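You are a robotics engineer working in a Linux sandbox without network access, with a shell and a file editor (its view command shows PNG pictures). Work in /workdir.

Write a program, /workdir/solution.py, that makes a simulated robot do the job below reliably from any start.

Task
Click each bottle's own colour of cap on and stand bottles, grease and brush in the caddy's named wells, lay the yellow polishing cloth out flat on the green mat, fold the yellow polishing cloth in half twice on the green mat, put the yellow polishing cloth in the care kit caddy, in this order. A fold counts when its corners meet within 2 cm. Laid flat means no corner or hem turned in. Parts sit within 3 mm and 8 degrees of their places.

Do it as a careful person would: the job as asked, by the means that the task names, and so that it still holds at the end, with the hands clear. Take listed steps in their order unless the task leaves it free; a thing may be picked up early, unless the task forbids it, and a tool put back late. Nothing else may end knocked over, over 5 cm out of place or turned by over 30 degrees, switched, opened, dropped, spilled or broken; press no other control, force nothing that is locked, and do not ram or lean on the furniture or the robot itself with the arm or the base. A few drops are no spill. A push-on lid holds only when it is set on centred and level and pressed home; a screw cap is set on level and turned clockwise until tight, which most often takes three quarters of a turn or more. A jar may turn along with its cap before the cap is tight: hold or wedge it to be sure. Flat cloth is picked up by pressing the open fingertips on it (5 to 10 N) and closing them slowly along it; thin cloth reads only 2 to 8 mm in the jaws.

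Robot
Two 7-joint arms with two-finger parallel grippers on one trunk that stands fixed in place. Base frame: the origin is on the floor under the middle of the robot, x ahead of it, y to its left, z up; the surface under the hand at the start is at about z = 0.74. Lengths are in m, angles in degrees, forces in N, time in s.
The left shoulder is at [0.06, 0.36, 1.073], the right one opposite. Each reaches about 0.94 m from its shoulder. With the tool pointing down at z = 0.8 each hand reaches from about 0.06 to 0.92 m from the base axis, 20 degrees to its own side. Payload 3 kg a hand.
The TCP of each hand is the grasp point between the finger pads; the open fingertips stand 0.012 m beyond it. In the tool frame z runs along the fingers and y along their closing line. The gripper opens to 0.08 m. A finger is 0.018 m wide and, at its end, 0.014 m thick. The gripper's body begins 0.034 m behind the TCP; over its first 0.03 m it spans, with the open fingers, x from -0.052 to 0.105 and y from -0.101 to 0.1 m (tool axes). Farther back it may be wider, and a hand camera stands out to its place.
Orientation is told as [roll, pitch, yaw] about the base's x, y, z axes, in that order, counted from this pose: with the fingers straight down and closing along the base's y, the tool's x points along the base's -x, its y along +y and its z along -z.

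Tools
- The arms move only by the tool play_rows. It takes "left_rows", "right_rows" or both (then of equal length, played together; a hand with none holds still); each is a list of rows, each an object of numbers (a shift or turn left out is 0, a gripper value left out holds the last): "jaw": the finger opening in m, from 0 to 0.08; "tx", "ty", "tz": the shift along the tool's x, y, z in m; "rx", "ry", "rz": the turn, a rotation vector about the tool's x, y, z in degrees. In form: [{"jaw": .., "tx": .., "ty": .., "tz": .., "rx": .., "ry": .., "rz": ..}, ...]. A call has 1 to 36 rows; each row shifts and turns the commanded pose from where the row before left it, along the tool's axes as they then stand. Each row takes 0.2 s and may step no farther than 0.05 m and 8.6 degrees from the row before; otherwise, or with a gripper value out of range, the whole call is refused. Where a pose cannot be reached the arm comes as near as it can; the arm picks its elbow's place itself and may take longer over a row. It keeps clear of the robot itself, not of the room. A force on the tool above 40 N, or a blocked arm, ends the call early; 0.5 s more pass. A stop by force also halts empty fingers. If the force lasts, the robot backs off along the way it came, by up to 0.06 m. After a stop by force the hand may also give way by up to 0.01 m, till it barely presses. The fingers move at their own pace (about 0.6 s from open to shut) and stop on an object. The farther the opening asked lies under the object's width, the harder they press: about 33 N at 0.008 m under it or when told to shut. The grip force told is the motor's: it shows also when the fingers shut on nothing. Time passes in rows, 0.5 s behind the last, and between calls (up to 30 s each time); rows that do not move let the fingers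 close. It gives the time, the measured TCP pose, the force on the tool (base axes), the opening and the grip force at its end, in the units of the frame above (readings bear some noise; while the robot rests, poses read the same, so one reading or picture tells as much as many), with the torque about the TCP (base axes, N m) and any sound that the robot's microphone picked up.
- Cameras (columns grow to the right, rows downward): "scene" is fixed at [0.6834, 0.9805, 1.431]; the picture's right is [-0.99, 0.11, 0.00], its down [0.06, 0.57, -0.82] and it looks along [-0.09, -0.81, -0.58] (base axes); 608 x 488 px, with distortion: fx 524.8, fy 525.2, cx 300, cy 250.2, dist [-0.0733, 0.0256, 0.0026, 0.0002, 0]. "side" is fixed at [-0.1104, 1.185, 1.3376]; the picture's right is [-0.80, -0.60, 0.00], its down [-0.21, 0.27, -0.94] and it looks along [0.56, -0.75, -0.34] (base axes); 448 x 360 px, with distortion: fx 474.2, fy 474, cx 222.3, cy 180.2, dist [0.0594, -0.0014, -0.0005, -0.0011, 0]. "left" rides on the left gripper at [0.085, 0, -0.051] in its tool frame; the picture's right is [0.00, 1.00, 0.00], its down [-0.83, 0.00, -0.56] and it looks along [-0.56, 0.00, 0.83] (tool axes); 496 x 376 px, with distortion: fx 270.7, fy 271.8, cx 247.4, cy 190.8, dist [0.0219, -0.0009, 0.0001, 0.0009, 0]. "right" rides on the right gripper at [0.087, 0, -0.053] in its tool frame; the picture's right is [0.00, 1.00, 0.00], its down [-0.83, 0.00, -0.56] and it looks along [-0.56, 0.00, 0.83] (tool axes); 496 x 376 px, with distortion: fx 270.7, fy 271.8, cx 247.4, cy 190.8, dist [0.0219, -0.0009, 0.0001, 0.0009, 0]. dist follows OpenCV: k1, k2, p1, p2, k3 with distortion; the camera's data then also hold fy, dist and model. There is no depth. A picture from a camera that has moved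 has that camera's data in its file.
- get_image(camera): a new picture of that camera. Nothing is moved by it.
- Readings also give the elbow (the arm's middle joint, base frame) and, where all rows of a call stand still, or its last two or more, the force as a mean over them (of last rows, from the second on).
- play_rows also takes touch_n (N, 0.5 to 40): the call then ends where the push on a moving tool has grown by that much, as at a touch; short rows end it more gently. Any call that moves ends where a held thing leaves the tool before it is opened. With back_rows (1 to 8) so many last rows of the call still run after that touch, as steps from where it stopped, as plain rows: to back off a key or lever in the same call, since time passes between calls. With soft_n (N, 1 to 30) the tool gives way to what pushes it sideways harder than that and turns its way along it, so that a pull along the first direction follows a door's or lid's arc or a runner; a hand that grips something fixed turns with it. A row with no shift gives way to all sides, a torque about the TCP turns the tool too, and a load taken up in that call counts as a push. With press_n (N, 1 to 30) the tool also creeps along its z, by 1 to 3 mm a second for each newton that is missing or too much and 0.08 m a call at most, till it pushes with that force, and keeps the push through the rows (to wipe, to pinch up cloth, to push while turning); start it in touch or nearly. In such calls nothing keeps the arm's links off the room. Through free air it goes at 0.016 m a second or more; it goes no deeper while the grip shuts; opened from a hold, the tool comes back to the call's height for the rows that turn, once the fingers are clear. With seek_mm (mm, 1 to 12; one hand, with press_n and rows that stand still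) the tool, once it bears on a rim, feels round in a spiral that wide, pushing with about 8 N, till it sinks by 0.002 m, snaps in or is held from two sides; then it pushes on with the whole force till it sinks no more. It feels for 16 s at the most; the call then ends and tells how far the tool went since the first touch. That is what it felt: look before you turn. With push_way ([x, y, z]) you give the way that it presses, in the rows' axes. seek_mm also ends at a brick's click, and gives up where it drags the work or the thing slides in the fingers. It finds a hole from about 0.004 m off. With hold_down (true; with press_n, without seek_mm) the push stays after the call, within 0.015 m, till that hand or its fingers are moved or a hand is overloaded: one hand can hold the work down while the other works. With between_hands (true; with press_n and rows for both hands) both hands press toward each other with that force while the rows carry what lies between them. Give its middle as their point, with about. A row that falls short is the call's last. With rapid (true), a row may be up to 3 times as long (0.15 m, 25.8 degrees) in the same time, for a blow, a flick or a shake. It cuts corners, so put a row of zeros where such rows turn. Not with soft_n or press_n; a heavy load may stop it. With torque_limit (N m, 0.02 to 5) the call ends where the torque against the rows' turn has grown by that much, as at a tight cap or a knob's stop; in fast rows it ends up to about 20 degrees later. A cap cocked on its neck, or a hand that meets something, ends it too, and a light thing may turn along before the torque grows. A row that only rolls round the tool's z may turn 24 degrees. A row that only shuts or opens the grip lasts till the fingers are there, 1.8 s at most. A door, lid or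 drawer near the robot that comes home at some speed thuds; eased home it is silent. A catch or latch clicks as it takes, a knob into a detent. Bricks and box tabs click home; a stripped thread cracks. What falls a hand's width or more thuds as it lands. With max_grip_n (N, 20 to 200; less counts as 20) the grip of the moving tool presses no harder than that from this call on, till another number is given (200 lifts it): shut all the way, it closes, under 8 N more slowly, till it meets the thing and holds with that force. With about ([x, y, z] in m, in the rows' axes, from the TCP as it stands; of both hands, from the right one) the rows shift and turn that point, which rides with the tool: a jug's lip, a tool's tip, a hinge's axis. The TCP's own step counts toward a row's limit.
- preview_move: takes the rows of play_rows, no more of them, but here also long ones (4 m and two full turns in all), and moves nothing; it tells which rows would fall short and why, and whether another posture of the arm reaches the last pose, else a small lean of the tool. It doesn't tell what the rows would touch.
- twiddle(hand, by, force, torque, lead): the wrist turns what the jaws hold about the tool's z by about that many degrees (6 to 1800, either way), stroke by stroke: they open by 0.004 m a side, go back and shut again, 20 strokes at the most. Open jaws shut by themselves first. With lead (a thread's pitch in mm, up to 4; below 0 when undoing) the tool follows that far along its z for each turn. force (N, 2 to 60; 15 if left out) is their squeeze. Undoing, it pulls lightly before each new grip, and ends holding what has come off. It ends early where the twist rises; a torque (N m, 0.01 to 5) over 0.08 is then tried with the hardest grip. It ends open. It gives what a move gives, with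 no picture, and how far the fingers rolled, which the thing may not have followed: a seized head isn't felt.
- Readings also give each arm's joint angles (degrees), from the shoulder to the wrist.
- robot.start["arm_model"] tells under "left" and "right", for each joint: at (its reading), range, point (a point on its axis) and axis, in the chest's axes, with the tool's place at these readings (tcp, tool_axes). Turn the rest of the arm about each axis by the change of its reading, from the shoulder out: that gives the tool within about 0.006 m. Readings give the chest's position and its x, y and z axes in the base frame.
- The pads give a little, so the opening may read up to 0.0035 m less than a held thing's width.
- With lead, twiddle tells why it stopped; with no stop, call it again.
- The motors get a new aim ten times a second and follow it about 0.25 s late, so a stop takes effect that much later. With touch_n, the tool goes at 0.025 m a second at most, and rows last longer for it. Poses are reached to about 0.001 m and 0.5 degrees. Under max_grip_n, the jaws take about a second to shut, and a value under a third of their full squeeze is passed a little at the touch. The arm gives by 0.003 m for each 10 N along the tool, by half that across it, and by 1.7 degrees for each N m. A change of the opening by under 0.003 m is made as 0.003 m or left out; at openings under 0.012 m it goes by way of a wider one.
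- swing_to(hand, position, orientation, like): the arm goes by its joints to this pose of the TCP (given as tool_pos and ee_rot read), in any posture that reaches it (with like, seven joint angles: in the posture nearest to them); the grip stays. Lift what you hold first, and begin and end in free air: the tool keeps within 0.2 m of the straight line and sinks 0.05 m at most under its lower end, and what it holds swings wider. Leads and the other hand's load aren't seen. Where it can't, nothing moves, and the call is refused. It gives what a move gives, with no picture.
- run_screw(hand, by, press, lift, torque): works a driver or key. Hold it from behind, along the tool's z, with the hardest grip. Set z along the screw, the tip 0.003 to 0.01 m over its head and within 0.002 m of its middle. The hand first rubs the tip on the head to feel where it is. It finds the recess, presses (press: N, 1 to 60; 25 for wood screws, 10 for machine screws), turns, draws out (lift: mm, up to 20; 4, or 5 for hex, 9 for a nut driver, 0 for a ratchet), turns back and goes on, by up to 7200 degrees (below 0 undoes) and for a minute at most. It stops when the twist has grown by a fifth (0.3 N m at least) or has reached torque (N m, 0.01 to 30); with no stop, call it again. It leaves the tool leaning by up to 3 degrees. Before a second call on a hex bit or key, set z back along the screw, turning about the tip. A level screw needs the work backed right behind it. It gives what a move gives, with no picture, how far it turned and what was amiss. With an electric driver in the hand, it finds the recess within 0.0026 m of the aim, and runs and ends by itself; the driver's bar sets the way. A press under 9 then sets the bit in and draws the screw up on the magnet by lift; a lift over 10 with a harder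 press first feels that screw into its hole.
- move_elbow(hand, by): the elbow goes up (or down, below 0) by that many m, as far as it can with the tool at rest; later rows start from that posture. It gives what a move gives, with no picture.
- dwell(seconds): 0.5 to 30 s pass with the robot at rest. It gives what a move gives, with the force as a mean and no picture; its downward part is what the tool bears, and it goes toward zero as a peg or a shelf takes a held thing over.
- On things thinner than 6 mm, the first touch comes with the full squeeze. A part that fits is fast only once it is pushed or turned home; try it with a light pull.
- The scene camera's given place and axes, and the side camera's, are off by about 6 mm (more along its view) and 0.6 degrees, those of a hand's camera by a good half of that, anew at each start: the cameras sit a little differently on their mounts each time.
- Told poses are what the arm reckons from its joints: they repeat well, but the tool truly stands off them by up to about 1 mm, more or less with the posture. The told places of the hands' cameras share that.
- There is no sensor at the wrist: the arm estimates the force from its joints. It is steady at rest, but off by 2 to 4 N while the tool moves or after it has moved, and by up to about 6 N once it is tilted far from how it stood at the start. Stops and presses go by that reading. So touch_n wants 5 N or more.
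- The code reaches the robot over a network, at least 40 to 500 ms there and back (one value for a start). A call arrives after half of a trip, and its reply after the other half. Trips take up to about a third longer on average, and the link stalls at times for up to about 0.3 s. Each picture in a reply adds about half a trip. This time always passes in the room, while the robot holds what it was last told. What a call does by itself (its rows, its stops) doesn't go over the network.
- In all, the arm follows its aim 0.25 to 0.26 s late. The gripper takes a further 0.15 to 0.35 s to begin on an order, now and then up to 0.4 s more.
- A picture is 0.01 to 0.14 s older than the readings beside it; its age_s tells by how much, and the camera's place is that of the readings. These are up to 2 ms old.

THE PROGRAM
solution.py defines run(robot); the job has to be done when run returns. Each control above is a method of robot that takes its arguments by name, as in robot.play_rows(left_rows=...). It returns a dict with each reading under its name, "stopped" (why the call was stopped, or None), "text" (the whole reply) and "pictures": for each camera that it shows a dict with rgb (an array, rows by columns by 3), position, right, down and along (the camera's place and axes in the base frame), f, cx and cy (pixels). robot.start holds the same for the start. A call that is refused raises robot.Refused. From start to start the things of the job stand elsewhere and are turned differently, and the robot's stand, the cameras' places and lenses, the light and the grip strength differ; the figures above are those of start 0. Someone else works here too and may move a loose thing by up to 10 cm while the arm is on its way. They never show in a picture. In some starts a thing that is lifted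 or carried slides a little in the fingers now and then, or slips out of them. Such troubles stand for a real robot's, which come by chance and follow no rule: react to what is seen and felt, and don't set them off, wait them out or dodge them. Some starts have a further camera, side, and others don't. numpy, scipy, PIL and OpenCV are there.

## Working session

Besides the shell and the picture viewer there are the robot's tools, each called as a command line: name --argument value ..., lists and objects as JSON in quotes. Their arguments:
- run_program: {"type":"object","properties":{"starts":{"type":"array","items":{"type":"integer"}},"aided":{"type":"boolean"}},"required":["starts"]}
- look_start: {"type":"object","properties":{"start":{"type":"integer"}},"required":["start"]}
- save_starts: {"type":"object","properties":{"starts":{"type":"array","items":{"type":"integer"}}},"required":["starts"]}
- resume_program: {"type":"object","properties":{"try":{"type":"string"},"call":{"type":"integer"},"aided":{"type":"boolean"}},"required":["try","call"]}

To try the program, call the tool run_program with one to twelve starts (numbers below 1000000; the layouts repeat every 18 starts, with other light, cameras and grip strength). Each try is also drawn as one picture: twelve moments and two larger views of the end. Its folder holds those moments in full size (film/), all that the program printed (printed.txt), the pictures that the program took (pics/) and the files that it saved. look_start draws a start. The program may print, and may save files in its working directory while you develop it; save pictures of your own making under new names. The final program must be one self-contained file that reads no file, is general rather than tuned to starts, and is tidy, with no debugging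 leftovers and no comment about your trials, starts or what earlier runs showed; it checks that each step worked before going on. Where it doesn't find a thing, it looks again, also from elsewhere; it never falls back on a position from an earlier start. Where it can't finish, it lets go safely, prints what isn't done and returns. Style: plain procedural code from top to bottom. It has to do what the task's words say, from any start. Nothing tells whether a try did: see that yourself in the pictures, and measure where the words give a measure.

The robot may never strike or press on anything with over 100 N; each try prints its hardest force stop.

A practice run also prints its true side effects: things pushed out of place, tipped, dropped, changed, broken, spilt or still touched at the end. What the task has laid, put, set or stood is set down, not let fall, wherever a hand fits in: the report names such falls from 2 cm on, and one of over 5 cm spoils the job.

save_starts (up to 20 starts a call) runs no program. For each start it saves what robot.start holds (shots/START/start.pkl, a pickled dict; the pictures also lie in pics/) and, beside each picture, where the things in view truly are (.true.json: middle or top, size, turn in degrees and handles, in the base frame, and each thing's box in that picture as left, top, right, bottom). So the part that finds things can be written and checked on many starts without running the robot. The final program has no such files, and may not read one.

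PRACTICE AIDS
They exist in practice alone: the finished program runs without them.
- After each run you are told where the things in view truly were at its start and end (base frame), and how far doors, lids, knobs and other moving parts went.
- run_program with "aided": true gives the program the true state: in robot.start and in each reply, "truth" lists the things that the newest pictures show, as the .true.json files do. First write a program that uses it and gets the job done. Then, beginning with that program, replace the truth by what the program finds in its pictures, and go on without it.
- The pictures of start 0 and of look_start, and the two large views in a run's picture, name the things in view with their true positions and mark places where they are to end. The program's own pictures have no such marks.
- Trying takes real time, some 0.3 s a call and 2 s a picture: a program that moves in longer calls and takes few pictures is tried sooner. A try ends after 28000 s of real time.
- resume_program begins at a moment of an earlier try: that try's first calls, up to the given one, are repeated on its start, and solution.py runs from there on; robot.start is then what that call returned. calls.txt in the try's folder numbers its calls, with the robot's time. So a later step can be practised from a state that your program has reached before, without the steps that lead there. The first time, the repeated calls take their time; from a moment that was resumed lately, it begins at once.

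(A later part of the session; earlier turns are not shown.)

```bash
cd /workdir; for s in 100 101 102 103 104 105 106 107 108 109 110 115; do echo "=== $s"; grep -E 'DROP|F\||went wrong|Gave up| att|stand_up|Not done|not done' runs/073_start$s/out.txt | cut -c1-190 | head -24; done
```

```text
=== 100
DROP grease {'name': 'grease tub', 'centre': [0.602, 0.141, 0.759], 'size': [0.04, 0.04, 0.038], 'yaw': 29.0, 'tilt': 0, 'foot_top_z': [0.74, 0.778]}
A step went wrong: dropped.
stand_up (grease) t 198.4 #20
   att 1 0.84 [-0.245  0.011] 0.0 False
   att 2 0.85 [-0.246  0.011] 0.0 False
  F| grease #22 t210 False ([-0.246, 0.011], 0) ('off 2', 'tilt', 0, 'yaw', 29.0, 'z', 0.759)
DROP oil {'name': 'oil bottle', 'centre': [0.749, -0.029, 0.755], 'size': [0.029, 0.029, 0.088], 'yaw': -156.0, 'tilt': 90, 'foot_top_z': [0.735, 0.774]}
A step went wrong: dropped.
stand_up (oil) t 316.5 #35
   att 1 0.75 [-0.262 -0.217] 294.0 True
   att 1 0.75 [-0.261 -0.218] 294.0 True
   att 2 0.78 [-0.262 -0.217] 294.0 True
  F| oil #37 t333 True ([-0.262, -0.217], 294) ('off 4', 'tilt', 90, 'yaw', -156.0, 'z', 0.755)
A step went wrong: no hand can get at the oil.
stand_up (oil) t 333.4 #38
   att 1 0.75 [-0.262 -0.218] 294.0 True
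   att 1 0.75 [-0.262 -0.217] 294.0 True
   att 2 0.78 [-0.263 -0.217] 294.0 True
  F| oil #40 t351 True ([-0.263, -0.217], 294) ('off 3', 'tilt', 90, 'yaw', -156.0, 'z', 0.755)
A step went wrong: no hand can get at the oil.
stand_up (oil) t 351.2 #41
   att 1 0.75 [-0.262 -0.218] 294.0 True
   att 1 0.76 [-0.261 -0.218] 294.0 True
   att 2 0.78 [-0.263 -0.216] 294.0 True
=== 101
DROP brush {'name': 'chain brush', 'centre': [0.333, 0.103, 0.754], 'size': [0.02, 0.06, 0.036], 'yaw': -153.0, 'tilt': 88, 'foot_top_z': [0.743, 0.764]}
A step went wrong: dropped.
stand_up (brush) t 148.1 #16
   att 1 0.68 [-0.461  0.069] 26.0 True
   att 2 0.71 [-0.462  0.069] 28.0 True
  F| brush #18 t155 True ([-0.462, 0.069], 28) ('off 1', 'tilt', 88, 'yaw', -153.0, 'z', 0.754)
   att 1 0.74 [-0.18   0.056] 192.0 True
   att 2 0.78 [-0.18   0.059] 194.0 True
  F| brush #22 t198 True ([-0.18, 0.059], 194) ('off 1', 'tilt', 88, 'yaw', 13.0, 'z', 0.752)
   att 1 0.73 [-0.175  0.053] 82.0 False
   att 2 0.77 [-0.175  0.054] 82.0 False
  F| brush #26 t247 False ([-0.175, 0.054], 82) ('off 1', 'tilt', 0, 'yaw', 173.0, 'z', 0.76)
DROP grease {'name': 'grease tub', 'centre': [0.625, 0.066, 0.759], 'size': [0.04, 0.04, 0.038], 'yaw': -41.0, 'tilt': 180, 'foot_top_z': [0.74, 0.778]}
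A step went wrong: dropped.
stand_up (grease) t 365.8 #36
   att 1 0.79 [-0.282 -0.163] 0.0 False
   att 2 0.84 [-0.281 -0.163] 0.0 False
  F| grease #38 t378 False ([-0.281, -0.163], 0) ('off 1', 'tilt', 180, 'yaw', -41.0, 'z', 0.759)
=== 102
DROP grease {'name': 'grease tub', 'centre': [0.554, 0.146, 0.759], 'size': [0.04, 0.04, 0.038], 'yaw': -121.0, 'tilt': 0, 'foot_top_z': [0.74, 0.778]}
A step went wrong: dropped.
stand_up (grease) t 203.4 #20
   att 1 0.84 [-0.277 -0.008] 0.0 False
   att 2 0.85 [-0.276 -0.008] 0.0 False
  F| grease #22 t216 False ([-0.276, -0.008], 0) ('off 2', 'tilt', 0, 'yaw', -121.0, 'z', 0.759)
DROP wash {'name': 'wash bottle', 'centre': [0.732, -0.033, 0.789], 'size': [0.035, 0.035, 0.098], 'yaw': -64.0, 'tilt': 0, 'foot_top_z': [0.74, 0.838]}
A step went wrong: dropped.
stand_up (wash) t 289.3 #31
   att 1 0.65 [-0.278 -0.262] 0.0 False
   att 1 0.65 [-0.277 -0.262] 0.0 False
   att 2 0.74 [-0.277 -0.26 ] 0.0 False
  F| wash #33 t305 False ([-0.277, -0.26], 0) ('off 1', 'tilt', 0, 'yaw', -64.0, 'z', 0.789)
=== 103
A step went wrong: stopped in row 4 (left hand): the held thing left the tool; the commanded pose is now the measured one.
stand_up (brush) t 101.9 #15
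   att 1 0.67 [-0.407  0.092] 10.0 True
   att 2 0.72 [-0.408  0.091] 10.0 True
  F| brush #17 t114 True ([-0.408, 0.091], 10) ('off 2', 'tilt', 88, 'yaw', -170.0, 'z', 0.754)
A step went wrong: no hand can get at the brush.
stand_up (brush) t 113.5 #18
   att 1 0.68 [-0.407  0.089] 10.0 True
   att 2 0.71 [-0.408  0.091] 10.0 True
  F| brush #20 t123 True ([-0.408, 0.091], 10) ('off 2', 'tilt', 88, 'yaw', -170.0, 'z', 0.754)
A step went wrong: no hand can get at the brush.
stand_up (brush) t 122.6 #21
   att 1 0.68 [-0.407  0.089] 12.0 True
   att 2 0.72 [-0.408  0.09 ] 10.0 True
  F| brush #23 t130 True ([-0.408, 0.09], 10) ('off 2', 'tilt', 88, 'yaw', -170.0, 'z', 0.754)
A step went wrong: no hand can get at the brush.
stand_up (brush) t 130.1 #24
   att 1 0.68 [-0.407  0.09 ] 10.0 True
   att 2 0.72 [-0.408  0.09 ] 10.0 True
  F| brush #26 t138 True ([-0.408, 0.09], 10) ('off 2', 'tilt', 88, 'yaw', -170.0, 'z', 0.754)
A step went wrong: no hand can get at the brush.
stand_up (brush) t 137.6 #27
   att 1 0.68 [-0.407  0.09 ] 12.0 True
   att 2 0.72 [-0.408  0.091] 10.0 True
=== 104
DROP brush {'name': 'chain brush', 'centre': [0.501, -0.057, 0.772], 'size': [0.02, 0.06, 0.036], 'yaw': -13.0, 'tilt': 88, 'foot_top_z': [0.761, 0.782]}
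A step went wrong: dropped.
stand_up (brush) t 139.1 #17
   att 1 0.72 [-0.471 -0.067] 348.0 True
   att 2 0.81 [-0.45 -0.06] 348.0 True
  F| brush #19 t150 True ([-0.45, -0.06], 348) ('off 9', 'tilt', 88, 'yaw', -13.0, 'z', 0.772)
A step went wrong: no hand can get at the brush.
stand_up (brush) t 149.6 #20
   att 1 0.72 [-0.471 -0.066] 348.0 True
   att 2 0.81 [-0.45 -0.06] 348.0 True
  F| brush #22 t164 True ([-0.45, -0.06], 348) ('off 9', 'tilt', 88, 'yaw', -13.0, 'z', 0.772)
A step went wrong: no hand can get at the brush.
stand_up (brush) t 164.0 #23
   att 1 0.72 [-0.47  -0.067] 346.0 True
   att 2 0.81 [-0.45  -0.059] 348.0 True
  F| brush #25 t178 True ([-0.45, -0.059], 348) ('off 9', 'tilt', 88, 'yaw', -13.0, 'z', 0.772)
A step went wrong: no hand can get at the brush.
stand_up (brush) t 178.3 #26
   att 1 0.71 [-0.471 -0.067] 348.0 True
   att 2 0.81 [-0.45 -0.06] 348.0 True
  F| brush #28 t193 True ([-0.45, -0.06], 348) ('off 9', 'tilt', 88, 'yaw', -13.0, 'z', 0.772)
A step went wrong: no hand can get at the brush.
stand_up (brush) t 193.2 #29
   att 1 0.72 [-0.47  -0.067] 346.0 True
=== 105
A step went wrong: the fingers met something over the brush.
stand_up (brush) t 106.7 #15
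   att 1 0.74 [-0.259  0.03 ] 58.0 False
   att 2 0.76 [-0.258  0.03 ] 60.0 False
  F| brush #17 t113 False ([-0.258, 0.03], 60) ('off 1', 'tilt', 0, 'yaw', -31.0, 'z', 0.758)
A step went wrong: stopped in row 2 (left hand): the held thing left the tool; the commanded pose is now the measured one.
stand_up (wash) t 169.7 #25
   att 1 0.64 [-0.279 -0.158] 0.0 False
   att 1 0.65 [-0.279 -0.158] 0.0 False
   att 2 0.70 [-0.279 -0.159] 0.0 False
  F| wash #27 t175 False ([-0.279, -0.159], 0) ('off 1', 'tilt', 0, 'yaw', -137.0, 'z', 0.789)
DROP grease {'name': 'grease tub', 'centre': [0.562, 0.095, 0.759], 'size': [0.04, 0.04, 0.038], 'yaw': -170.0, 'tilt': 0, 'foot_top_z': [0.74, 0.778]}
A step went wrong: dropped.
stand_up (grease) t 233.6 #33
   att 1 0.86 [-0.302 -0.097] 0.0 False
   att 2 0.79 [-0.302 -0.097] 0.0 False
  F| grease #35 t244 False ([-0.302, -0.097], 0) ('off 2', 'tilt', 0, 'yaw', -170.0, 'z', 0.759)
DROP oil {'name': 'oil bottle', 'centre': [0.594, -0.009, 0.76], 'size': [0.029, 0.029, 0.088], 'yaw': 87.0, 'tilt': 83, 'foot_top_z': [0.738, 0.783]}
A step went wrong: dropped.
stand_up (oil) t 327.9 #48
   att 1 0.63 [-0.356 -0.196] 214.0 True
   att 1 0.64 [-0.356 -0.195] 214.0 True
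   att 2 0.80 [-0.353 -0.192] 210.0 True
  F| oil #50 t340 True ([-0.353, -0.192], 210) ('off 1', 'tilt', 83, 'yaw', 87.0, 'z', 0.76)
=== 106
DROP grease {'name': 'grease tub', 'centre': [0.45, 0.263, 0.759], 'size': [0.04, 0.04, 0.038], 'yaw': -166.0, 'tilt': 0, 'foot_top_z': [0.74, 0.778]}
A step went wrong: dropped.
stand_up (grease) t 234.0 #22
   att 1 0.83 [-0.265  0.099] 0.0 False
   att 2 0.84 [-0.266  0.1  ] 0.0 False
  F| grease #24 t248 False ([-0.266, 0.1], 0) ('off 0', 'tilt', 0, 'yaw', -166.0, 'z', 0.759)
DROP oil {'name': 'oil bottle', 'centre': [0.637, 0.383, 0.757], 'size': [0.029, 0.029, 0.088], 'yaw': -161.0, 'tilt': 90, 'foot_top_z': [0.737, 0.776]}
A step went wrong: dropped.
stand_up (oil) t 356.5 #37
   att 1 0.79 [-0.049  0.047] 288.0 True
   att 1 0.80 [-0.049  0.047] 288.0 True
   att 2 0.83 [-0.05   0.048] 288.0 True
  F| oil #39 t365 True ([-0.05, 0.048], 288) ('off 4', 'tilt', 90, 'yaw', -161.0, 'z', 0.757)
   att 1 0.83 [-0.18   0.058] 194.0 True
   att 1 0.84 [-0.18   0.058] 194.0 True
   att 2 0.84 [-0.18   0.058] 194.0 True
  F| oil #43 t406 True ([-0.18, 0.058], 194) ('off 2', 'tilt', 90, 'yaw', 103.0, 'z', 0.757)
   att 1 0.83 [-0.182  0.062] 0.0 False
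   att 1 0.82 [-0.182  0.063] 0.0 False
   att 2 0.86 [-0.183  0.063] 0.0 False
  F| oil #47 t458 False ([-0.183, 0.063], 0) ('off 1', 'tilt', 0, 'yaw', -28.0, 'z', 0.786)
=== 107
DROP brush {'name': 'chain brush', 'centre': [0.575, 0.104, 0.75], 'size': [0.02, 0.06, 0.036], 'yaw': -40.0, 'tilt': 88, 'foot_top_z': [0.739, 0.76]}
A step went wrong: dropped.
stand_up (brush) t 127.6 #16
   att 1 0.84 [-0.296  0.002] 320.0 True
   att 2 0.79 [-0.297  0.003] 320.0 True
  F| brush #18 t137 True ([-0.297, 0.003], 320) ('off 1', 'tilt', 88, 'yaw', -40.0, 'z', 0.75)
A step went wrong: no hand can get at the brush.
stand_up (brush) t 137.2 #19
   att 1 0.82 [-0.296  0.002] 320.0 True
   att 2 0.79 [-0.297  0.003] 322.0 True
  F| brush #21 t143 True ([-0.297, 0.003], 322) ('off 1', 'tilt', 88, 'yaw', -40.0, 'z', 0.75)
A step went wrong: no hand can get at the brush.
stand_up (brush) t 143.1 #22
   att 1 0.82 [-0.296  0.002] 320.0 True
   att 2 0.79 [-0.298  0.003] 322.0 True
  F| brush #24 t149 True ([-0.298, 0.003], 322) ('off 2', 'tilt', 88, 'yaw', -40.0, 'z', 0.75)
A step went wrong: no hand can get at the brush.
stand_up (brush) t 149.0 #25
   att 1 0.83 [-0.296  0.002] 320.0 True
   att 2 0.79 [-0.298  0.003] 320.0 True
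  F| brush #27 t155 True ([-0.298, 0.003], 320) ('off 2', 'tilt', 88, 'yaw', -40.0, 'z', 0.75)
A step went wrong: no hand can get at the brush.
stand_up (brush) t 154.7 #28
   att 1 0.83 [-0.296  0.002] 320.0 True
=== 108
DROP grease {'name': 'grease tub', 'centre': [0.62, 0.071, 0.759], 'size': [0.04, 0.04, 0.038], 'yaw': -134.0, 'tilt': 0, 'foot_top_z': [0.74, 0.778]}
A step went wrong: dropped.
stand_up (grease) t 174.8 #20
   att 1 0.64 [-0.286 -0.156] 0.0 False
   att 2 0.72 [-0.285 -0.156] 0.0 False
  F| grease #22 t182 False ([-0.285, -0.156], 0) ('off 2', 'tilt', 0, 'yaw', -134.0, 'z', 0.759)
A step went wrong: stopped in row 4 (right hand): the held thing left the tool; the commanded pose is now the measured one.
stand_up (grease) t 261.5 #28
   att 1 0.79 [-0.282 -0.132] 0.0 False
   att 2 0.85 [-0.281 -0.132] 0.0 False
  F| grease #30 t272 False ([-0.281, -0.132], 0) ('off 1', 'tilt', 0, 'yaw', -134.0, 'z', 0.759)
DROP oil {'name': 'oil bottle', 'centre': [0.461, 0.388, 0.015], 'size': [0.029, 0.029, 0.088], 'yaw': -131.0, 'tilt': 90, 'foot_top_z': [-0.005, 0.034]}
A step went wrong: dropped.
stand_up (oil) t 378.9 #43
  F| oil #51 t412 False None ('', 'tilt', 90, 'yaw', -131.0, 'z', 0.015)
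A step went wrong: could not find the oil.
stand_up (oil) t 448.1 #61
  F| oil #69 t484 False None ('', 'tilt', 90, 'yaw', -131.0, 'z', 0.015)
A step went wrong: could not find the oil.
stand_up (oil) t 524.6 #79
  F| oil #87 t562 False None ('', 'tilt', 90, 'yaw', -131.0, 'z', 0.015)
A step went wrong: could not find the oil.
stand_up (oil) t 599.3 #97
  F| oil #105 t635 False None ('', 'tilt', 90, 'yaw', -131.0, 'z', 0.015)
=== 109
DROP brush {'name': 'chain brush', 'centre': [0.505, 0.245, 0.751], 'size': [0.02, 0.06, 0.036], 'yaw': 45.0, 'tilt': 91, 'foot_top_z': [0.74, 0.762]}
A step went wrong: dropped.
stand_up (brush) t 133.0 #16
   att 1 0.74 [-0.239  0.044] 186.0 True
   att 2 0.78 [-0.24   0.044] 184.0 True
  F| brush #18 t140 True ([-0.24, 0.044], 184) ('off 1', 'tilt', 91, 'yaw', 45.0, 'z', 0.751)
   att 1 0.74 [-0.18   0.059] 192.0 True
   att 2 0.79 [-0.18   0.059] 192.0 True
  F| brush #22 t177 True ([-0.18, 0.059], 192) ('off 1', 'tilt', 88, 'yaw', -168.0, 'z', 0.752)
   att 1 0.73 [-0.176  0.055] 82.0 False
   att 2 0.80 [-0.177  0.056] 82.0 False
  F| brush #26 t224 False ([-0.177, 0.056], 82) ('off 1', 'tilt', 0, 'yaw', -7.0, 'z', 0.76)
DROP grease {'name': 'grease tub', 'centre': [0.567, 0.137, 0.759], 'size': [0.04, 0.04, 0.038], 'yaw': -122.0, 'tilt': 0, 'foot_top_z': [0.74, 0.778]}
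A step went wrong: dropped.
stand_up (grease) t 298.9 #35
   att 1 0.71 [-0.271 -0.076] 0.0 False
   att 2 0.73 [-0.272 -0.075] 0.0 False
  F| grease #37 t312 False ([-0.272, -0.075], 0) ('off 1', 'tilt', 0, 'yaw', -122.0, 'z', 0.759)
=== 110
DROP grease {'name': 'grease tub', 'centre': [0.574, 0.156, 0.759], 'size': [0.04, 0.04, 0.038], 'yaw': -136.0, 'tilt': 0, 'foot_top_z': [0.74, 0.778]}
A step went wrong: dropped.
stand_up (grease) t 189.3 #21
   att 1 0.81 [-0.251 -0.064] 0.0 False
   att 2 0.85 [-0.252 -0.064] 0.0 False
  F| grease #23 t201 False ([-0.252, -0.064], 0) ('off 0', 'tilt', 0, 'yaw', -136.0, 'z', 0.759)
DROP wash {'name': 'wash bottle', 'centre': [0.784, -0.047, 0.758], 'size': [0.035, 0.035, 0.098], 'yaw': -100.0, 'tilt': 90, 'foot_top_z': [0.735, 0.781]}
A step went wrong: dropped.
stand_up (wash) t 263.6 #32
   att 1 0.29 [-0.271 -0.268] 0.0 False
   att 1 0.71 [-0.244 -0.357] 350.0 True
   att 1 0.70 [-0.244 -0.357] 350.0 True
   att 2 0.71 [-0.243 -0.358] 350.0 True
  F| wash #35 t275 True ([-0.243, -0.358], 350) ('off 4', 'tilt', 90, 'yaw', -100.0, 'z', 0.758)
A step went wrong: no hand can get at the wash.
stand_up (wash) t 274.9 #36
   att 1 0.28 [-0.271 -0.269] 0.0 False
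   att 1 0.72 [-0.244 -0.358] 350.0 True
   att 1 0.72 [-0.244 -0.357] 350.0 True
   att 2 0.72 [-0.243 -0.358] 350.0 True
  F| wash #39 t288 True ([-0.243, -0.358], 350) ('off 3', 'tilt', 90, 'yaw', -100.0, 'z', 0.758)
A step went wrong: no hand can get at the wash.
stand_up (wash) t 288.4 #40
   att 1 0.28 [-0.271 -0.269] 0.0 False
=== 115
DROP grease {'name': 'grease tub', 'centre': [0.513, 0.272, 0.76], 'size': [0.04, 0.04, 0.038], 'yaw': -26.0, 'tilt': 89, 'foot_top_z': [0.734, 0.787]}
A step went wrong: dropped.
stand_up (grease) t 169.7 #20
   att 1 0.83 [-0.267  0.063] 156.0 True
   att 2 0.85 [-0.268  0.063] 64.0 True
  F| grease #22 t180 True ([-0.268, 0.063], 64) ('off 1', 'tilt', 89, 'yaw', -26.0, 'z', 0.76)
   att 1 0.86 [-0.18  0.06] 16.0 True
   att 2 0.87 [-0.181  0.061] 18.0 True
  F| grease #26 t221 True ([-0.181, 0.061], 198) ('off 1', 'tilt', 89, 'yaw', 106.0, 'z', 0.762)
A step went wrong: an arm fell short.
stand_up (grease) t 258.1 #28
   att 1 0.90 [-0.176  0.056] 0.0 False
   att 2 0.90 [-0.176  0.058] 0.0 False
  F| grease #30 t265 False ([-0.176, 0.058], 0) ('off 1', 'tilt', 0, 'yaw', -119.0, 'z', 0.761)
DROP oil {'name': 'oil bottle', 'centre': [0.586, 0.188, 0.755], 'size': [0.029, 0.029, 0.088], 'yaw': 56.0, 'tilt': 90, 'foot_top_z': [0.735, 0.774]}
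A step went wrong: dropped.
stand_up (oil) t 349.9 #43
   att 1 0.80 [-0.277 -0.047] 146.0 True
   att 1 0.80 [-0.277 -0.046] 146.0 True
   att 2 0.83 [-0.277 -0.046] 146.0 True
  F| oil #45 t359 True ([-0.277, -0.046], 146) ('off 2', 'tilt', 90, 'yaw', 56.0, 'z', 0.755)
   att 1 0.83 [-0.179  0.059] 196.0 True
   att 1 0.83 [-0.18   0.059] 196.0 True
   att 2 0.86 [-0.18  0.06] 196.0 True
```

```bash
cd /workdir; wc src/p*.py; cat src/p3_parts.py
```

```text
   102   1015   6857 src/p0_head.py
   331   1799  14222 src/p1_motion.py
   533   4077  31323 src/p2_vision.py
   392   2245  18739 src/p3_parts.py
   554   3893  30545 src/p4_cloth.py
    89    357   3583 src/p5_run.py
  2001  13386 105269 total


# ---------------------------------------------------------------- looking about

def viewpoint(hand, target, span, yaws=range(-90, 91, 30), tilts=(-20, -10, 0, 10, 20, 30)):
    """The cost and the pose of a hand whose camera looks at a point from a span away; None if there is none."""
    options = []
    for turn, tilt in itertools.product(yaws, tilts):
        axes = tool_axes(tilted(target, bearing(hand, target) + turn, tilt))
        pose = tilted(target - axes @ (span * SIGHT_LINE + CAMERA_AT), bearing(hand, target) + turn, tilt)
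        if can_reach(hand, pose) and distance(pose, shoulder(hand)) > 0.25 and room_gap(pose) > 0.03 and unhindered(hand, pose, 0.07):
            options.append(((tilt - tilts[0]) / 20 + abs(turn) / 60 + 2 * distance(pose, shoulder(hand)), pose))
    return cheapest(options)


def look_at(target, span, hands=HANDS, **choices):
    """Takes a picture of a point with the hand that does it most easily."""
    options = [(option, hand) for hand in hands for option in [viewpoint(hand, target, span, **choices)] if option]
    if not options:
        raise Trouble('no camera can be brought over that place')
    (_, pose), hand = min(options, key=lambda option: option[0][0])
    travel(hand, pose, CARRY_Z if hand in world['held'] else TRAVEL_Z, jaw=None if hand in world['held'] else 0.08)
    return look(hand)


def note_heaps(view):
    """Keeps a height map of the crumpled fabric on the bench."""
    free, *colours = from_above(view, world['heap_grid'], TABLE + 0.02, 'free', *world['heaps'])
    seen = (free > 0.5) & (np.linalg.norm(world['heap_grid'] - view['at'][:2], axis=2) < 1.2 * (view['at'][2] - TABLE))
    for heights, colour in zip(world['heaps'].values(), colours):
        mask = cv2.morphologyEx((colour > 0.5).astype(np.uint8), cv2.MORPH_CLOSE, disc(2))
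        mask = cv2.morphologyEx(mask, cv2.MORPH_OPEN, disc(1))
        heights[seen] = np.minimum(0.012 * cv2.distanceTransform(mask, cv2.DIST_L2, 3), 0.065)[seen]


def note_things(view, wanted=None):
    """Takes in where a view shows the caddy and the loose parts. Gives the names of those seen."""
    seen = set()
    if view['camera'] in world['held']:
        view = hiding(view, skin(*held_part(view['camera'])), 8)
    found = find_caddy(view, view_middle(view), min(view['at'][2] - TABLE, 0.33))
    if found:
        world['caddy'] = found[0]
        world['parts'].update({name: well_place(name) for name in world['stowed']})
        seen.add('caddy')
    for name in PARTS:
        gone = name in world['stowed'] or name in [held[0] for held in world['held'].values()]
        if not gone and not world['capped'].get(name.removesuffix(' cap') if name.endswith(' cap') else None):
            fit = find_part(view, name)
            if fit and (fit[0] > 0.7 or name == wanted or name not in world['parts']):
                world['parts'][name] = fit[1:]
                seen.add(name)
        if name in world['parts'] and (name in seen or name in world['stowed']):
            view = hiding(view, skin(name, *world['parts'][name]))
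    return seen


def bench_views():
    """Views of the bench from more and more places."""
    for u, v, span in LOOKOUTS:
        try:
            view = look_at(bench_point(u, v), span, [hand for hand in HANDS if hand in world['held']] or HANDS)
        except Trouble as trouble:
            print(f'Could not look at the bench from one place: {trouble}.')
            continue
        note_heaps(view)
        yield view


def search(*names):
    """Looks over the bench till the named things have all been seen."""
    missing = set(names)
    for count, view in enumerate(bench_views()):
        missing -= note_things(view)
        if not missing and (count or len(names) == 1):
            return
    raise Trouble('could not find the ' + ' or the '.join(sorted(missing)))


def without_others(view, name):
    for other, place in world['parts'].items():
        view = view if other == name else hiding(view, skin(other, *place), 1)
    return view


def has_fallen(name):
    """Seeks a part that may have been dropped or knocked over, and tells by two close views whether it lies on its side."""
    world['fallen'].discard(name)
    for view in bench_views():
        view = without_others(view, name)
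        fits = [fit_attitude([view], name, near, 0.06) for near, _ in part_guesses(view, name)[:4]]
        score, foot, _, _ = max(fits, key=lambda fit: fit[0], default=(0, None, None, None))
        if score > 0.55:
            views = [without_others(look_at(foot + [0, 0, 0.02], 0.22, yaws=side * np.array([40, 60, 20, 0]), tilts=(10, 0, 20, 30)), name) for side in (1, -1)]
            score, foot, yaw, fallen = fit_attitude(views, name, foot, 0.04)
        if score > 0.55:
            world['parts'][name] = foot, lid_yaw(views, foot, yaw) if fallen and name == 'grease' else yaw
            world['fallen'] |= {name} if fallen else set()
            return fallen
    return False


def calibrate(hand):
    """Learns how a hand's camera sits on its mount by looking at the caddy's labels from several sides."""
    sightings = []
    for turn, span in ((0, 0.27), (-70, 0.2), (-150, 0.24), (70, 0.2)):
        target = at_height(caddy_points(world['caddy'], (0.0, -0.035)), CADDY_TOP)
        turns = [(turn + slack) * (1 if hand == 'left' else -1) for slack in (0, 20, -20)]
        if viewpoint(hand, target, span, turns, (0, 10)):
            view = look_at(target, span, [hand], yaws=turns, tilts=(0, 10))
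            found = find_caddy(view, target)
            if found:
                world['caddy'] = found[0]
                sightings.append((view, found[1]))
    mount, error = fit_mount(sightings, world['caddy']) if len(sightings) > 2 else (None, np.inf)
    if error > 0.7:
        raise Trouble('the views of the caddy do not agree')
    mounts[hand] = mount


def clutter(*but):
    """Points on everything that stands on the bench, but for the named parts and heaps."""
    local = make_grid(np.zeros(2), 0, *CADDY_SIZE / 2, 0.009).reshape(-1, 2)
    local = local[np.abs(local - TRAY).max(axis=1) > TRAY_HALF]
    points = [np.column_stack([caddy_points(world['caddy'], local), np.full(len(local), CADDY_TOP)])]
    points += [skin(name, *place) for name, place in world['parts'].items() if name not in but]
    points += [np.dstack([world['heap_grid'], TABLE + heights])[heights > 0]
               for colour, heights in world['heaps'].items() if colour not in but]
    return np.concatenate(points)


# ---------------------------------------------------------------- handling the parts

def well_place(name):
    return at_height(caddy_points(world['caddy'], WELLS[name]), CADDY_FLOOR), world['caddy'][2] + 90


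def seat_place(bottle):
    return world['parts'][bottle][0] + [0, 0, PARTS[bottle]['seat']], 0.0


def grip_height(name):
    """How far above its foot a part is gripped: a capped bottle by its cap, an open one under its shoulder."""
    if 'seat' in PARTS[name] and not world['capped'].get(name):
        return part_height(name) - 0.028
    return 0.0345 if name in ('brush', 'grease') else part_height(name) - 0.003


def fallen_grip(name, foot, yaw, tilt):
    """Where the TCP is when fingers at some tilt hold a fallen part by its waist."""
    waist = at_height(foot[:2] + (PARTS[name]['waist'] - part_height(name) / 2) * heading(yaw), foot[2] + max(foot_radius(name), 0.015))
    return waist - 0.006 * tool_axes(tilted(waist, yaw, tilt))[:, 2]


def grip_width(name):
    if name in world['fallen']:
        return BRUSH_LENGTH if name == 'brush' else 2 * foot_radius(name)
    return 2 * (CAP_RADIUS if world['capped'].get(name) else foot_radius(name))


def pose_for(hand, name, place, slack, tilts=(0,), but=()):
    """The cost and the pose of a hand that holds a part at a place, with some slack in its jaws; or None."""
    foot, yaw = place
    jaw, points, own = grip_width(name) + slack, clutter(name, *but), skin(name, foot, yaw)
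    if name in world['fallen']:
        return cheapest(option for tilt in tilts for option in poses_at(hand, fallen_grip(name, foot, yaw, tilt), [yaw], jaw, points, [tilt], own))
    yaws = (yaw, yaw + 180) if name == 'brush' else world['mat_yaw'] + np.arange(0, 360, 10)
    heights = [world['held'][hand][1]] if hand in world['held'] else grip_height(name) + np.array([0.0, 0.0045])
    return cheapest((cost + rank, pose) for rank, height in enumerate(heights)
                    for cost, pose in poses_at(hand, foot + [0, 0, height], yaws, jaw, points, tilts, own))


def held_part(hand):
    """The name, foot and yaw of the part in a hand."""
    name, height = world['held'][hand][:2]
    return name, measured(hand)[0] - [0, 0, height], aims[hand][3]


def hover(hand, pose):
    travel(hand, make_pose(at_height(pose, CARRY_Z if hand in world['held'] else TRAVEL_Z - 0.02), pose[3], pose[4:]),
           CARRY_Z if hand in world['held'] else TRAVEL_Z, jaw=None if hand in world['held'] else 0.06)


def aim_at(hand, wanted, plan):
    """Hovers over a planned pose and looks again, till the plan stands. Gives the pose and the last view."""
    for _ in range(4):
        option = plan()
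        if option is None:
            raise Trouble(f'the {hand} hand has no way to the {wanted}')
        hover(hand, option[1])
        view = look(hand)
        note_heaps(hiding(view, skin(*held_part(hand)), 8) if hand in world['held'] else view)
        check_hold(hand)
        if wanted not in note_things(view, wanted):
            search(wanted)
            continue
        option = plan()
        if option and distance(option[1], aims[hand]) < 0.02 and abs(option[1][3] - aims[hand][3]) < 25:
            return option[1], view
    raise Trouble(f'the {wanted} is not where it was seen')


def check_hold(hand):
    if hand in world['held'] and abs(width(hand) - world['held'][hand][2]) > 0.004:
        raise Trouble(f"the {world['held'][hand][0]} has slipped")


def come_over(hand, pose, clear):
    move(hand, make_pose(at_height(pose, aims[hand][2]), pose[3], pose[4:]), shifted(pose, dz=clear), step=0.025)


def lower(hand, pose, clear, beyond, force=5):
    """Goes down to some way above a pose, then on past it till something is touched. Gives how far above it that was."""
    come_over(hand, pose, clear)
    move(hand, shifted(pose, dz=-beyond), step=0.004, touch_n=force)
    return measured(hand)[0][2] - pose[2]


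def pick(hand, name, tilts=(0,)):
    pose, _ = aim_at(hand, name, lambda: pose_for(hand, name, world['parts'][name], 0.016, tilts))
    foot, top = world['parts'][name][0], skin(name, *world['parts'][name])[:, 2].max()
    world['handled'] = name
    set_jaws([hand], grip_width(name) + 0.016)
    if lower(hand, pose, top - pose[2] + TIP + 0.008, 0.0, 7) > 0.003:
        raise Trouble(f'the fingers met something over the {name}')
    set_jaws([hand], 0.0, max_grip_n=40)
    if abs(width(hand) - grip_width(name)) > 0.004:
        raise Trouble(f'the {name} is not in the fingers')
    world['held'][hand] = name, measured(hand)[0][2] - foot[2], width(hand), pose[4:] @ heading(pose[3])
    del world['parts'][name]
    move(hand, shifted(pose, dz=0.03), step=0.015)
    check_hold(hand)


def let_go(hand):
    """Opens the fingers a little and draws the hand straight up."""
    name, foot, yaw = held_part(hand)
    set_jaws([hand], min(width(hand) + 0.012, 0.08))
    del world['held'][hand]
    if name in loose_parts():
        world['parts'][name] = foot, yaw
    move(hand, shifted(aims[hand], dz=0.03), lifted(hand, shifted(aims[hand], dz=0.03), TRAVEL_Z), step=0.025)


def free_spot(hand, name, tilt, for_hands):
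    """A pose, not leaning inward, in which to set a part down with room round it, where the given hands can take it again."""
    spots = make_grid(bench_point(-0.16, -0.1), world['mat_yaw'], 0.22, 0.16, 0.02).reshape(-1, 2)
    points, fallen = clutter(name), name in world['fallen']
    room = np.array([np.linalg.norm(points[:, :2] - spot, axis=1).min() for spot in spots])
    far = np.array([max(distance(spot, shoulder(other)) for other in for_hands) for spot in spots])
    for spot in spots[np.argsort(3 * np.maximum(far - 0.76, 0) + 0.05 * far - np.minimum(room, 0.09))]:
        level = all(floor_at(spot + 0.025 * heading(angle)) == floor_at(spot) != CADDY_FLOOR for angle in range(0, 360, 45))
        place = at_height(spot, floor_at(spot)), bearing('left', spot) + LYING_YAW if fallen else bearing(hand, spot)
        option = level and pose_for(hand, name, place, 0.016, [tilt])
        if option and option[1][4:] @ heading(bearing(hand, spot)) > -12 and (not fallen or hand == 'right' or can_stand_up(name, place)):
            return option[1]
    raise Trouble(f'there is no room for the {name}')


def set_down(hand, for_hands):
    name, _, _, tilt = world['held'][hand]
    pose = free_spot(hand, name, tilt, for_hands)
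    hover(hand, pose)
    check_hold(hand)
    lower(hand, pose, 0.035, 0.008)
    let_go(hand)


def hand_for(name, place, but=()):
    """The hand that can take a part to a place. Moves it, or a bottle in its way, if neither can as things stand."""
    for _ in range(4):
        takes = {hand: pose_for(hand, name, world['parts'][name], 0.016) for hand in HANDS}
        puts = {hand: pose_for(hand, name, place(), 0.012, but=but) for hand in HANDS}
        costs = {hand: takes[hand][0] + puts[hand][0] for hand in HANDS if takes[hand] and puts[hand]}
        if costs:
            return min(costs, key=costs.get)
        foot = world['parts'][name][0]
        near = [bottle for bottle in BOTTLES if bottle != name and bottle not in world['stowed']
                and distance(world['parts'][bottle][0], foot) < 0.1]
        if but and any(takes.values()):
            shift(but[0], [hand for hand in HANDS if takes[hand]][:1])
        elif near and not any(takes.values()):
            shift(min(near, key=lambda bottle: distance(world['parts'][bottle][0], foot)), ['left'])
        else:
            shift(name, [hand for hand in HANDS if puts[hand]][:1] or HANDS)
    raise Trouble(f'no hand can take the {name} to its place')


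def shift(name, for_hands):
    """Moves a part to a free spot within easy reach of the given hands."""
    tilts = (0, 10, -10, 20, -20, -30)
    takes = {hand: pose_for(hand, name, world['parts'][name], 0.016, tilts) for hand in HANDS}
    costs = {hand: takes[hand][0] + 2 * (hand not in for_hands) for hand in HANDS if takes[hand]}
    if not costs:
        raise Trouble(f'no hand can get at the {name}')
    hand = min(costs, key=costs.get)
    pick(hand, name, tilts)
    set_down(hand, for_hands)


def can_stand_up(name, place):
    """Whether the left hand can take a fallen part at a place with its fingers leaning toward the part's foot."""
    return abs(wrap(place[1] - bearing('left', place[0]) - LYING_YAW)) < 35 and pose_for('left', name, place, 0.016, [TAKING_TILT])


def stand_up(name):
    """Sees that a part stands. A fallen one is taken with leaning fingers; half a turn round them then brings it upright."""
    for _ in range(6):
        if not has_fallen(name):
            return
        if can_stand_up(name, world['parts'][name]):
            pick('left', name, [TAKING_TILT])
            world['fallen'].remove(name)
            world['held']['left'] = name, PARTS[name]['waist'] + 0.007, width('left'), STANDING_TILT
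            set_down('left', ['left'])
        else:
            hand_for(name, lambda: world['parts'][name])
            shift(name, ['left'])
    raise Trouble(f'the {name} will not stand up')


def click_cap(bottle):
    cap = bottle + ' cap'
    hand = hand_for(cap, lambda: seat_place(bottle), [bottle])
    pick(hand, cap)
    pose, _ = aim_at(hand, bottle, lambda: pose_for(hand, cap, seat_place(bottle), 0.012, but=[bottle]))
    world['snaps'] = 0
    if lower(hand, pose, 0.025, 0.004) > 0.006 and not world['snaps']:
        raise Trouble(f'the {cap} stopped on the nozzle')
    if not world['snaps']:
        move(hand, shifted(pose, dz=-0.01), step=0.002, touch_n=20)
    if not world['snaps']:
        raise Trouble(f'the {cap} did not click')
    world['capped'][bottle] = True
    let_go(hand)


def into_well(hand, name):
    """Lowers the held part into its well, feeling for it if the part meets the rim. Tells whether it is in."""
    depth = CADDY_TOP - CADDY_FLOOR
    pose, _ = aim_at(hand, 'caddy', lambda: pose_for(hand, name, well_place(name), 0.012))
    come_over(hand, pose, depth + (0.05 if name in ('brush', 'grease') else 0.02))
    note_things(look(hand))
    check_hold(hand)
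    foot, yaw = well_place(name)
    pose = make_pose(at_height(foot, pose[2]), pose[3] + (name == 'brush') * wrap(yaw - pose[3], 180))
    come_over(hand, pose, depth + 0.008)
    if move(hand, shifted(pose, dz=depth - 0.005), step=0.0015, touch_n=5):
        call('play_rows', **{hand + '_rows': [{}] * 3}, press_n=7, seek_mm=4)
        aims[hand] = measured_pose(hand)
    move(hand, make_pose(at_height(aims[hand], pose[2] - 0.004), pose[3]), step=0.004, touch_n=6)
    return measured(hand)[0][2] < pose[2] + 0.006


def stand_in_well(name):
    hand = hand_for(name, lambda: well_place(name))
    pick(hand, name)
    if not into_well(hand, name):
        raise Trouble(f'the {name} does not go into its well')
    let_go(hand)
    world['stowed'].add(name)
    view = look(hand)
    note_things(view)
    score, foot, _ = fit_part(view, name, *well_place(name))
    if score < 0.45 or distance(foot, well_place(name)[0]) > 0.004:
        world['stowed'].remove(name)
        raise Trouble(f'the {name} does not stand in its well')


def back_off():
    """Parts the hands a little and raises them, the left one first, in case the arms hinder each other."""
    for hand in HANDS:
        try:
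            move(hand, lifted(hand, shifted(aims[hand], *0.03 * unit((shoulder(hand) - shoulder(OTHER[hand]))[:2])), aims[hand][2] + 0.04), step=0.015)
        except Trouble as trouble:
            print(f'The {hand} arm could not back off: {trouble}.')


def recover(turning):
    """After a mishap: sets down what is held, and brings the empty hands up."""
    aims.update({hand: measured_pose(hand) for hand in HANDS})
    put_cloth_down(turning)
    for hand in HANDS:
        if hand in world['held']:
            set_jaws([hand], 0.0)
        if hand in world['held'] and width(hand) > 0.008:
            world['held'][hand] = (*world['held'][hand][:2], width(hand), world['held'][hand][3])
            set_down(hand, [hand])
        world['held'].pop(hand, None)
        if aims[hand][2] < TRAVEL_Z - 0.03:
            set_jaws([hand], min(width(hand) + 0.015, 0.08))
            move(hand, lifted(hand, aims[hand], TRAVEL_Z), step=0.02)
```

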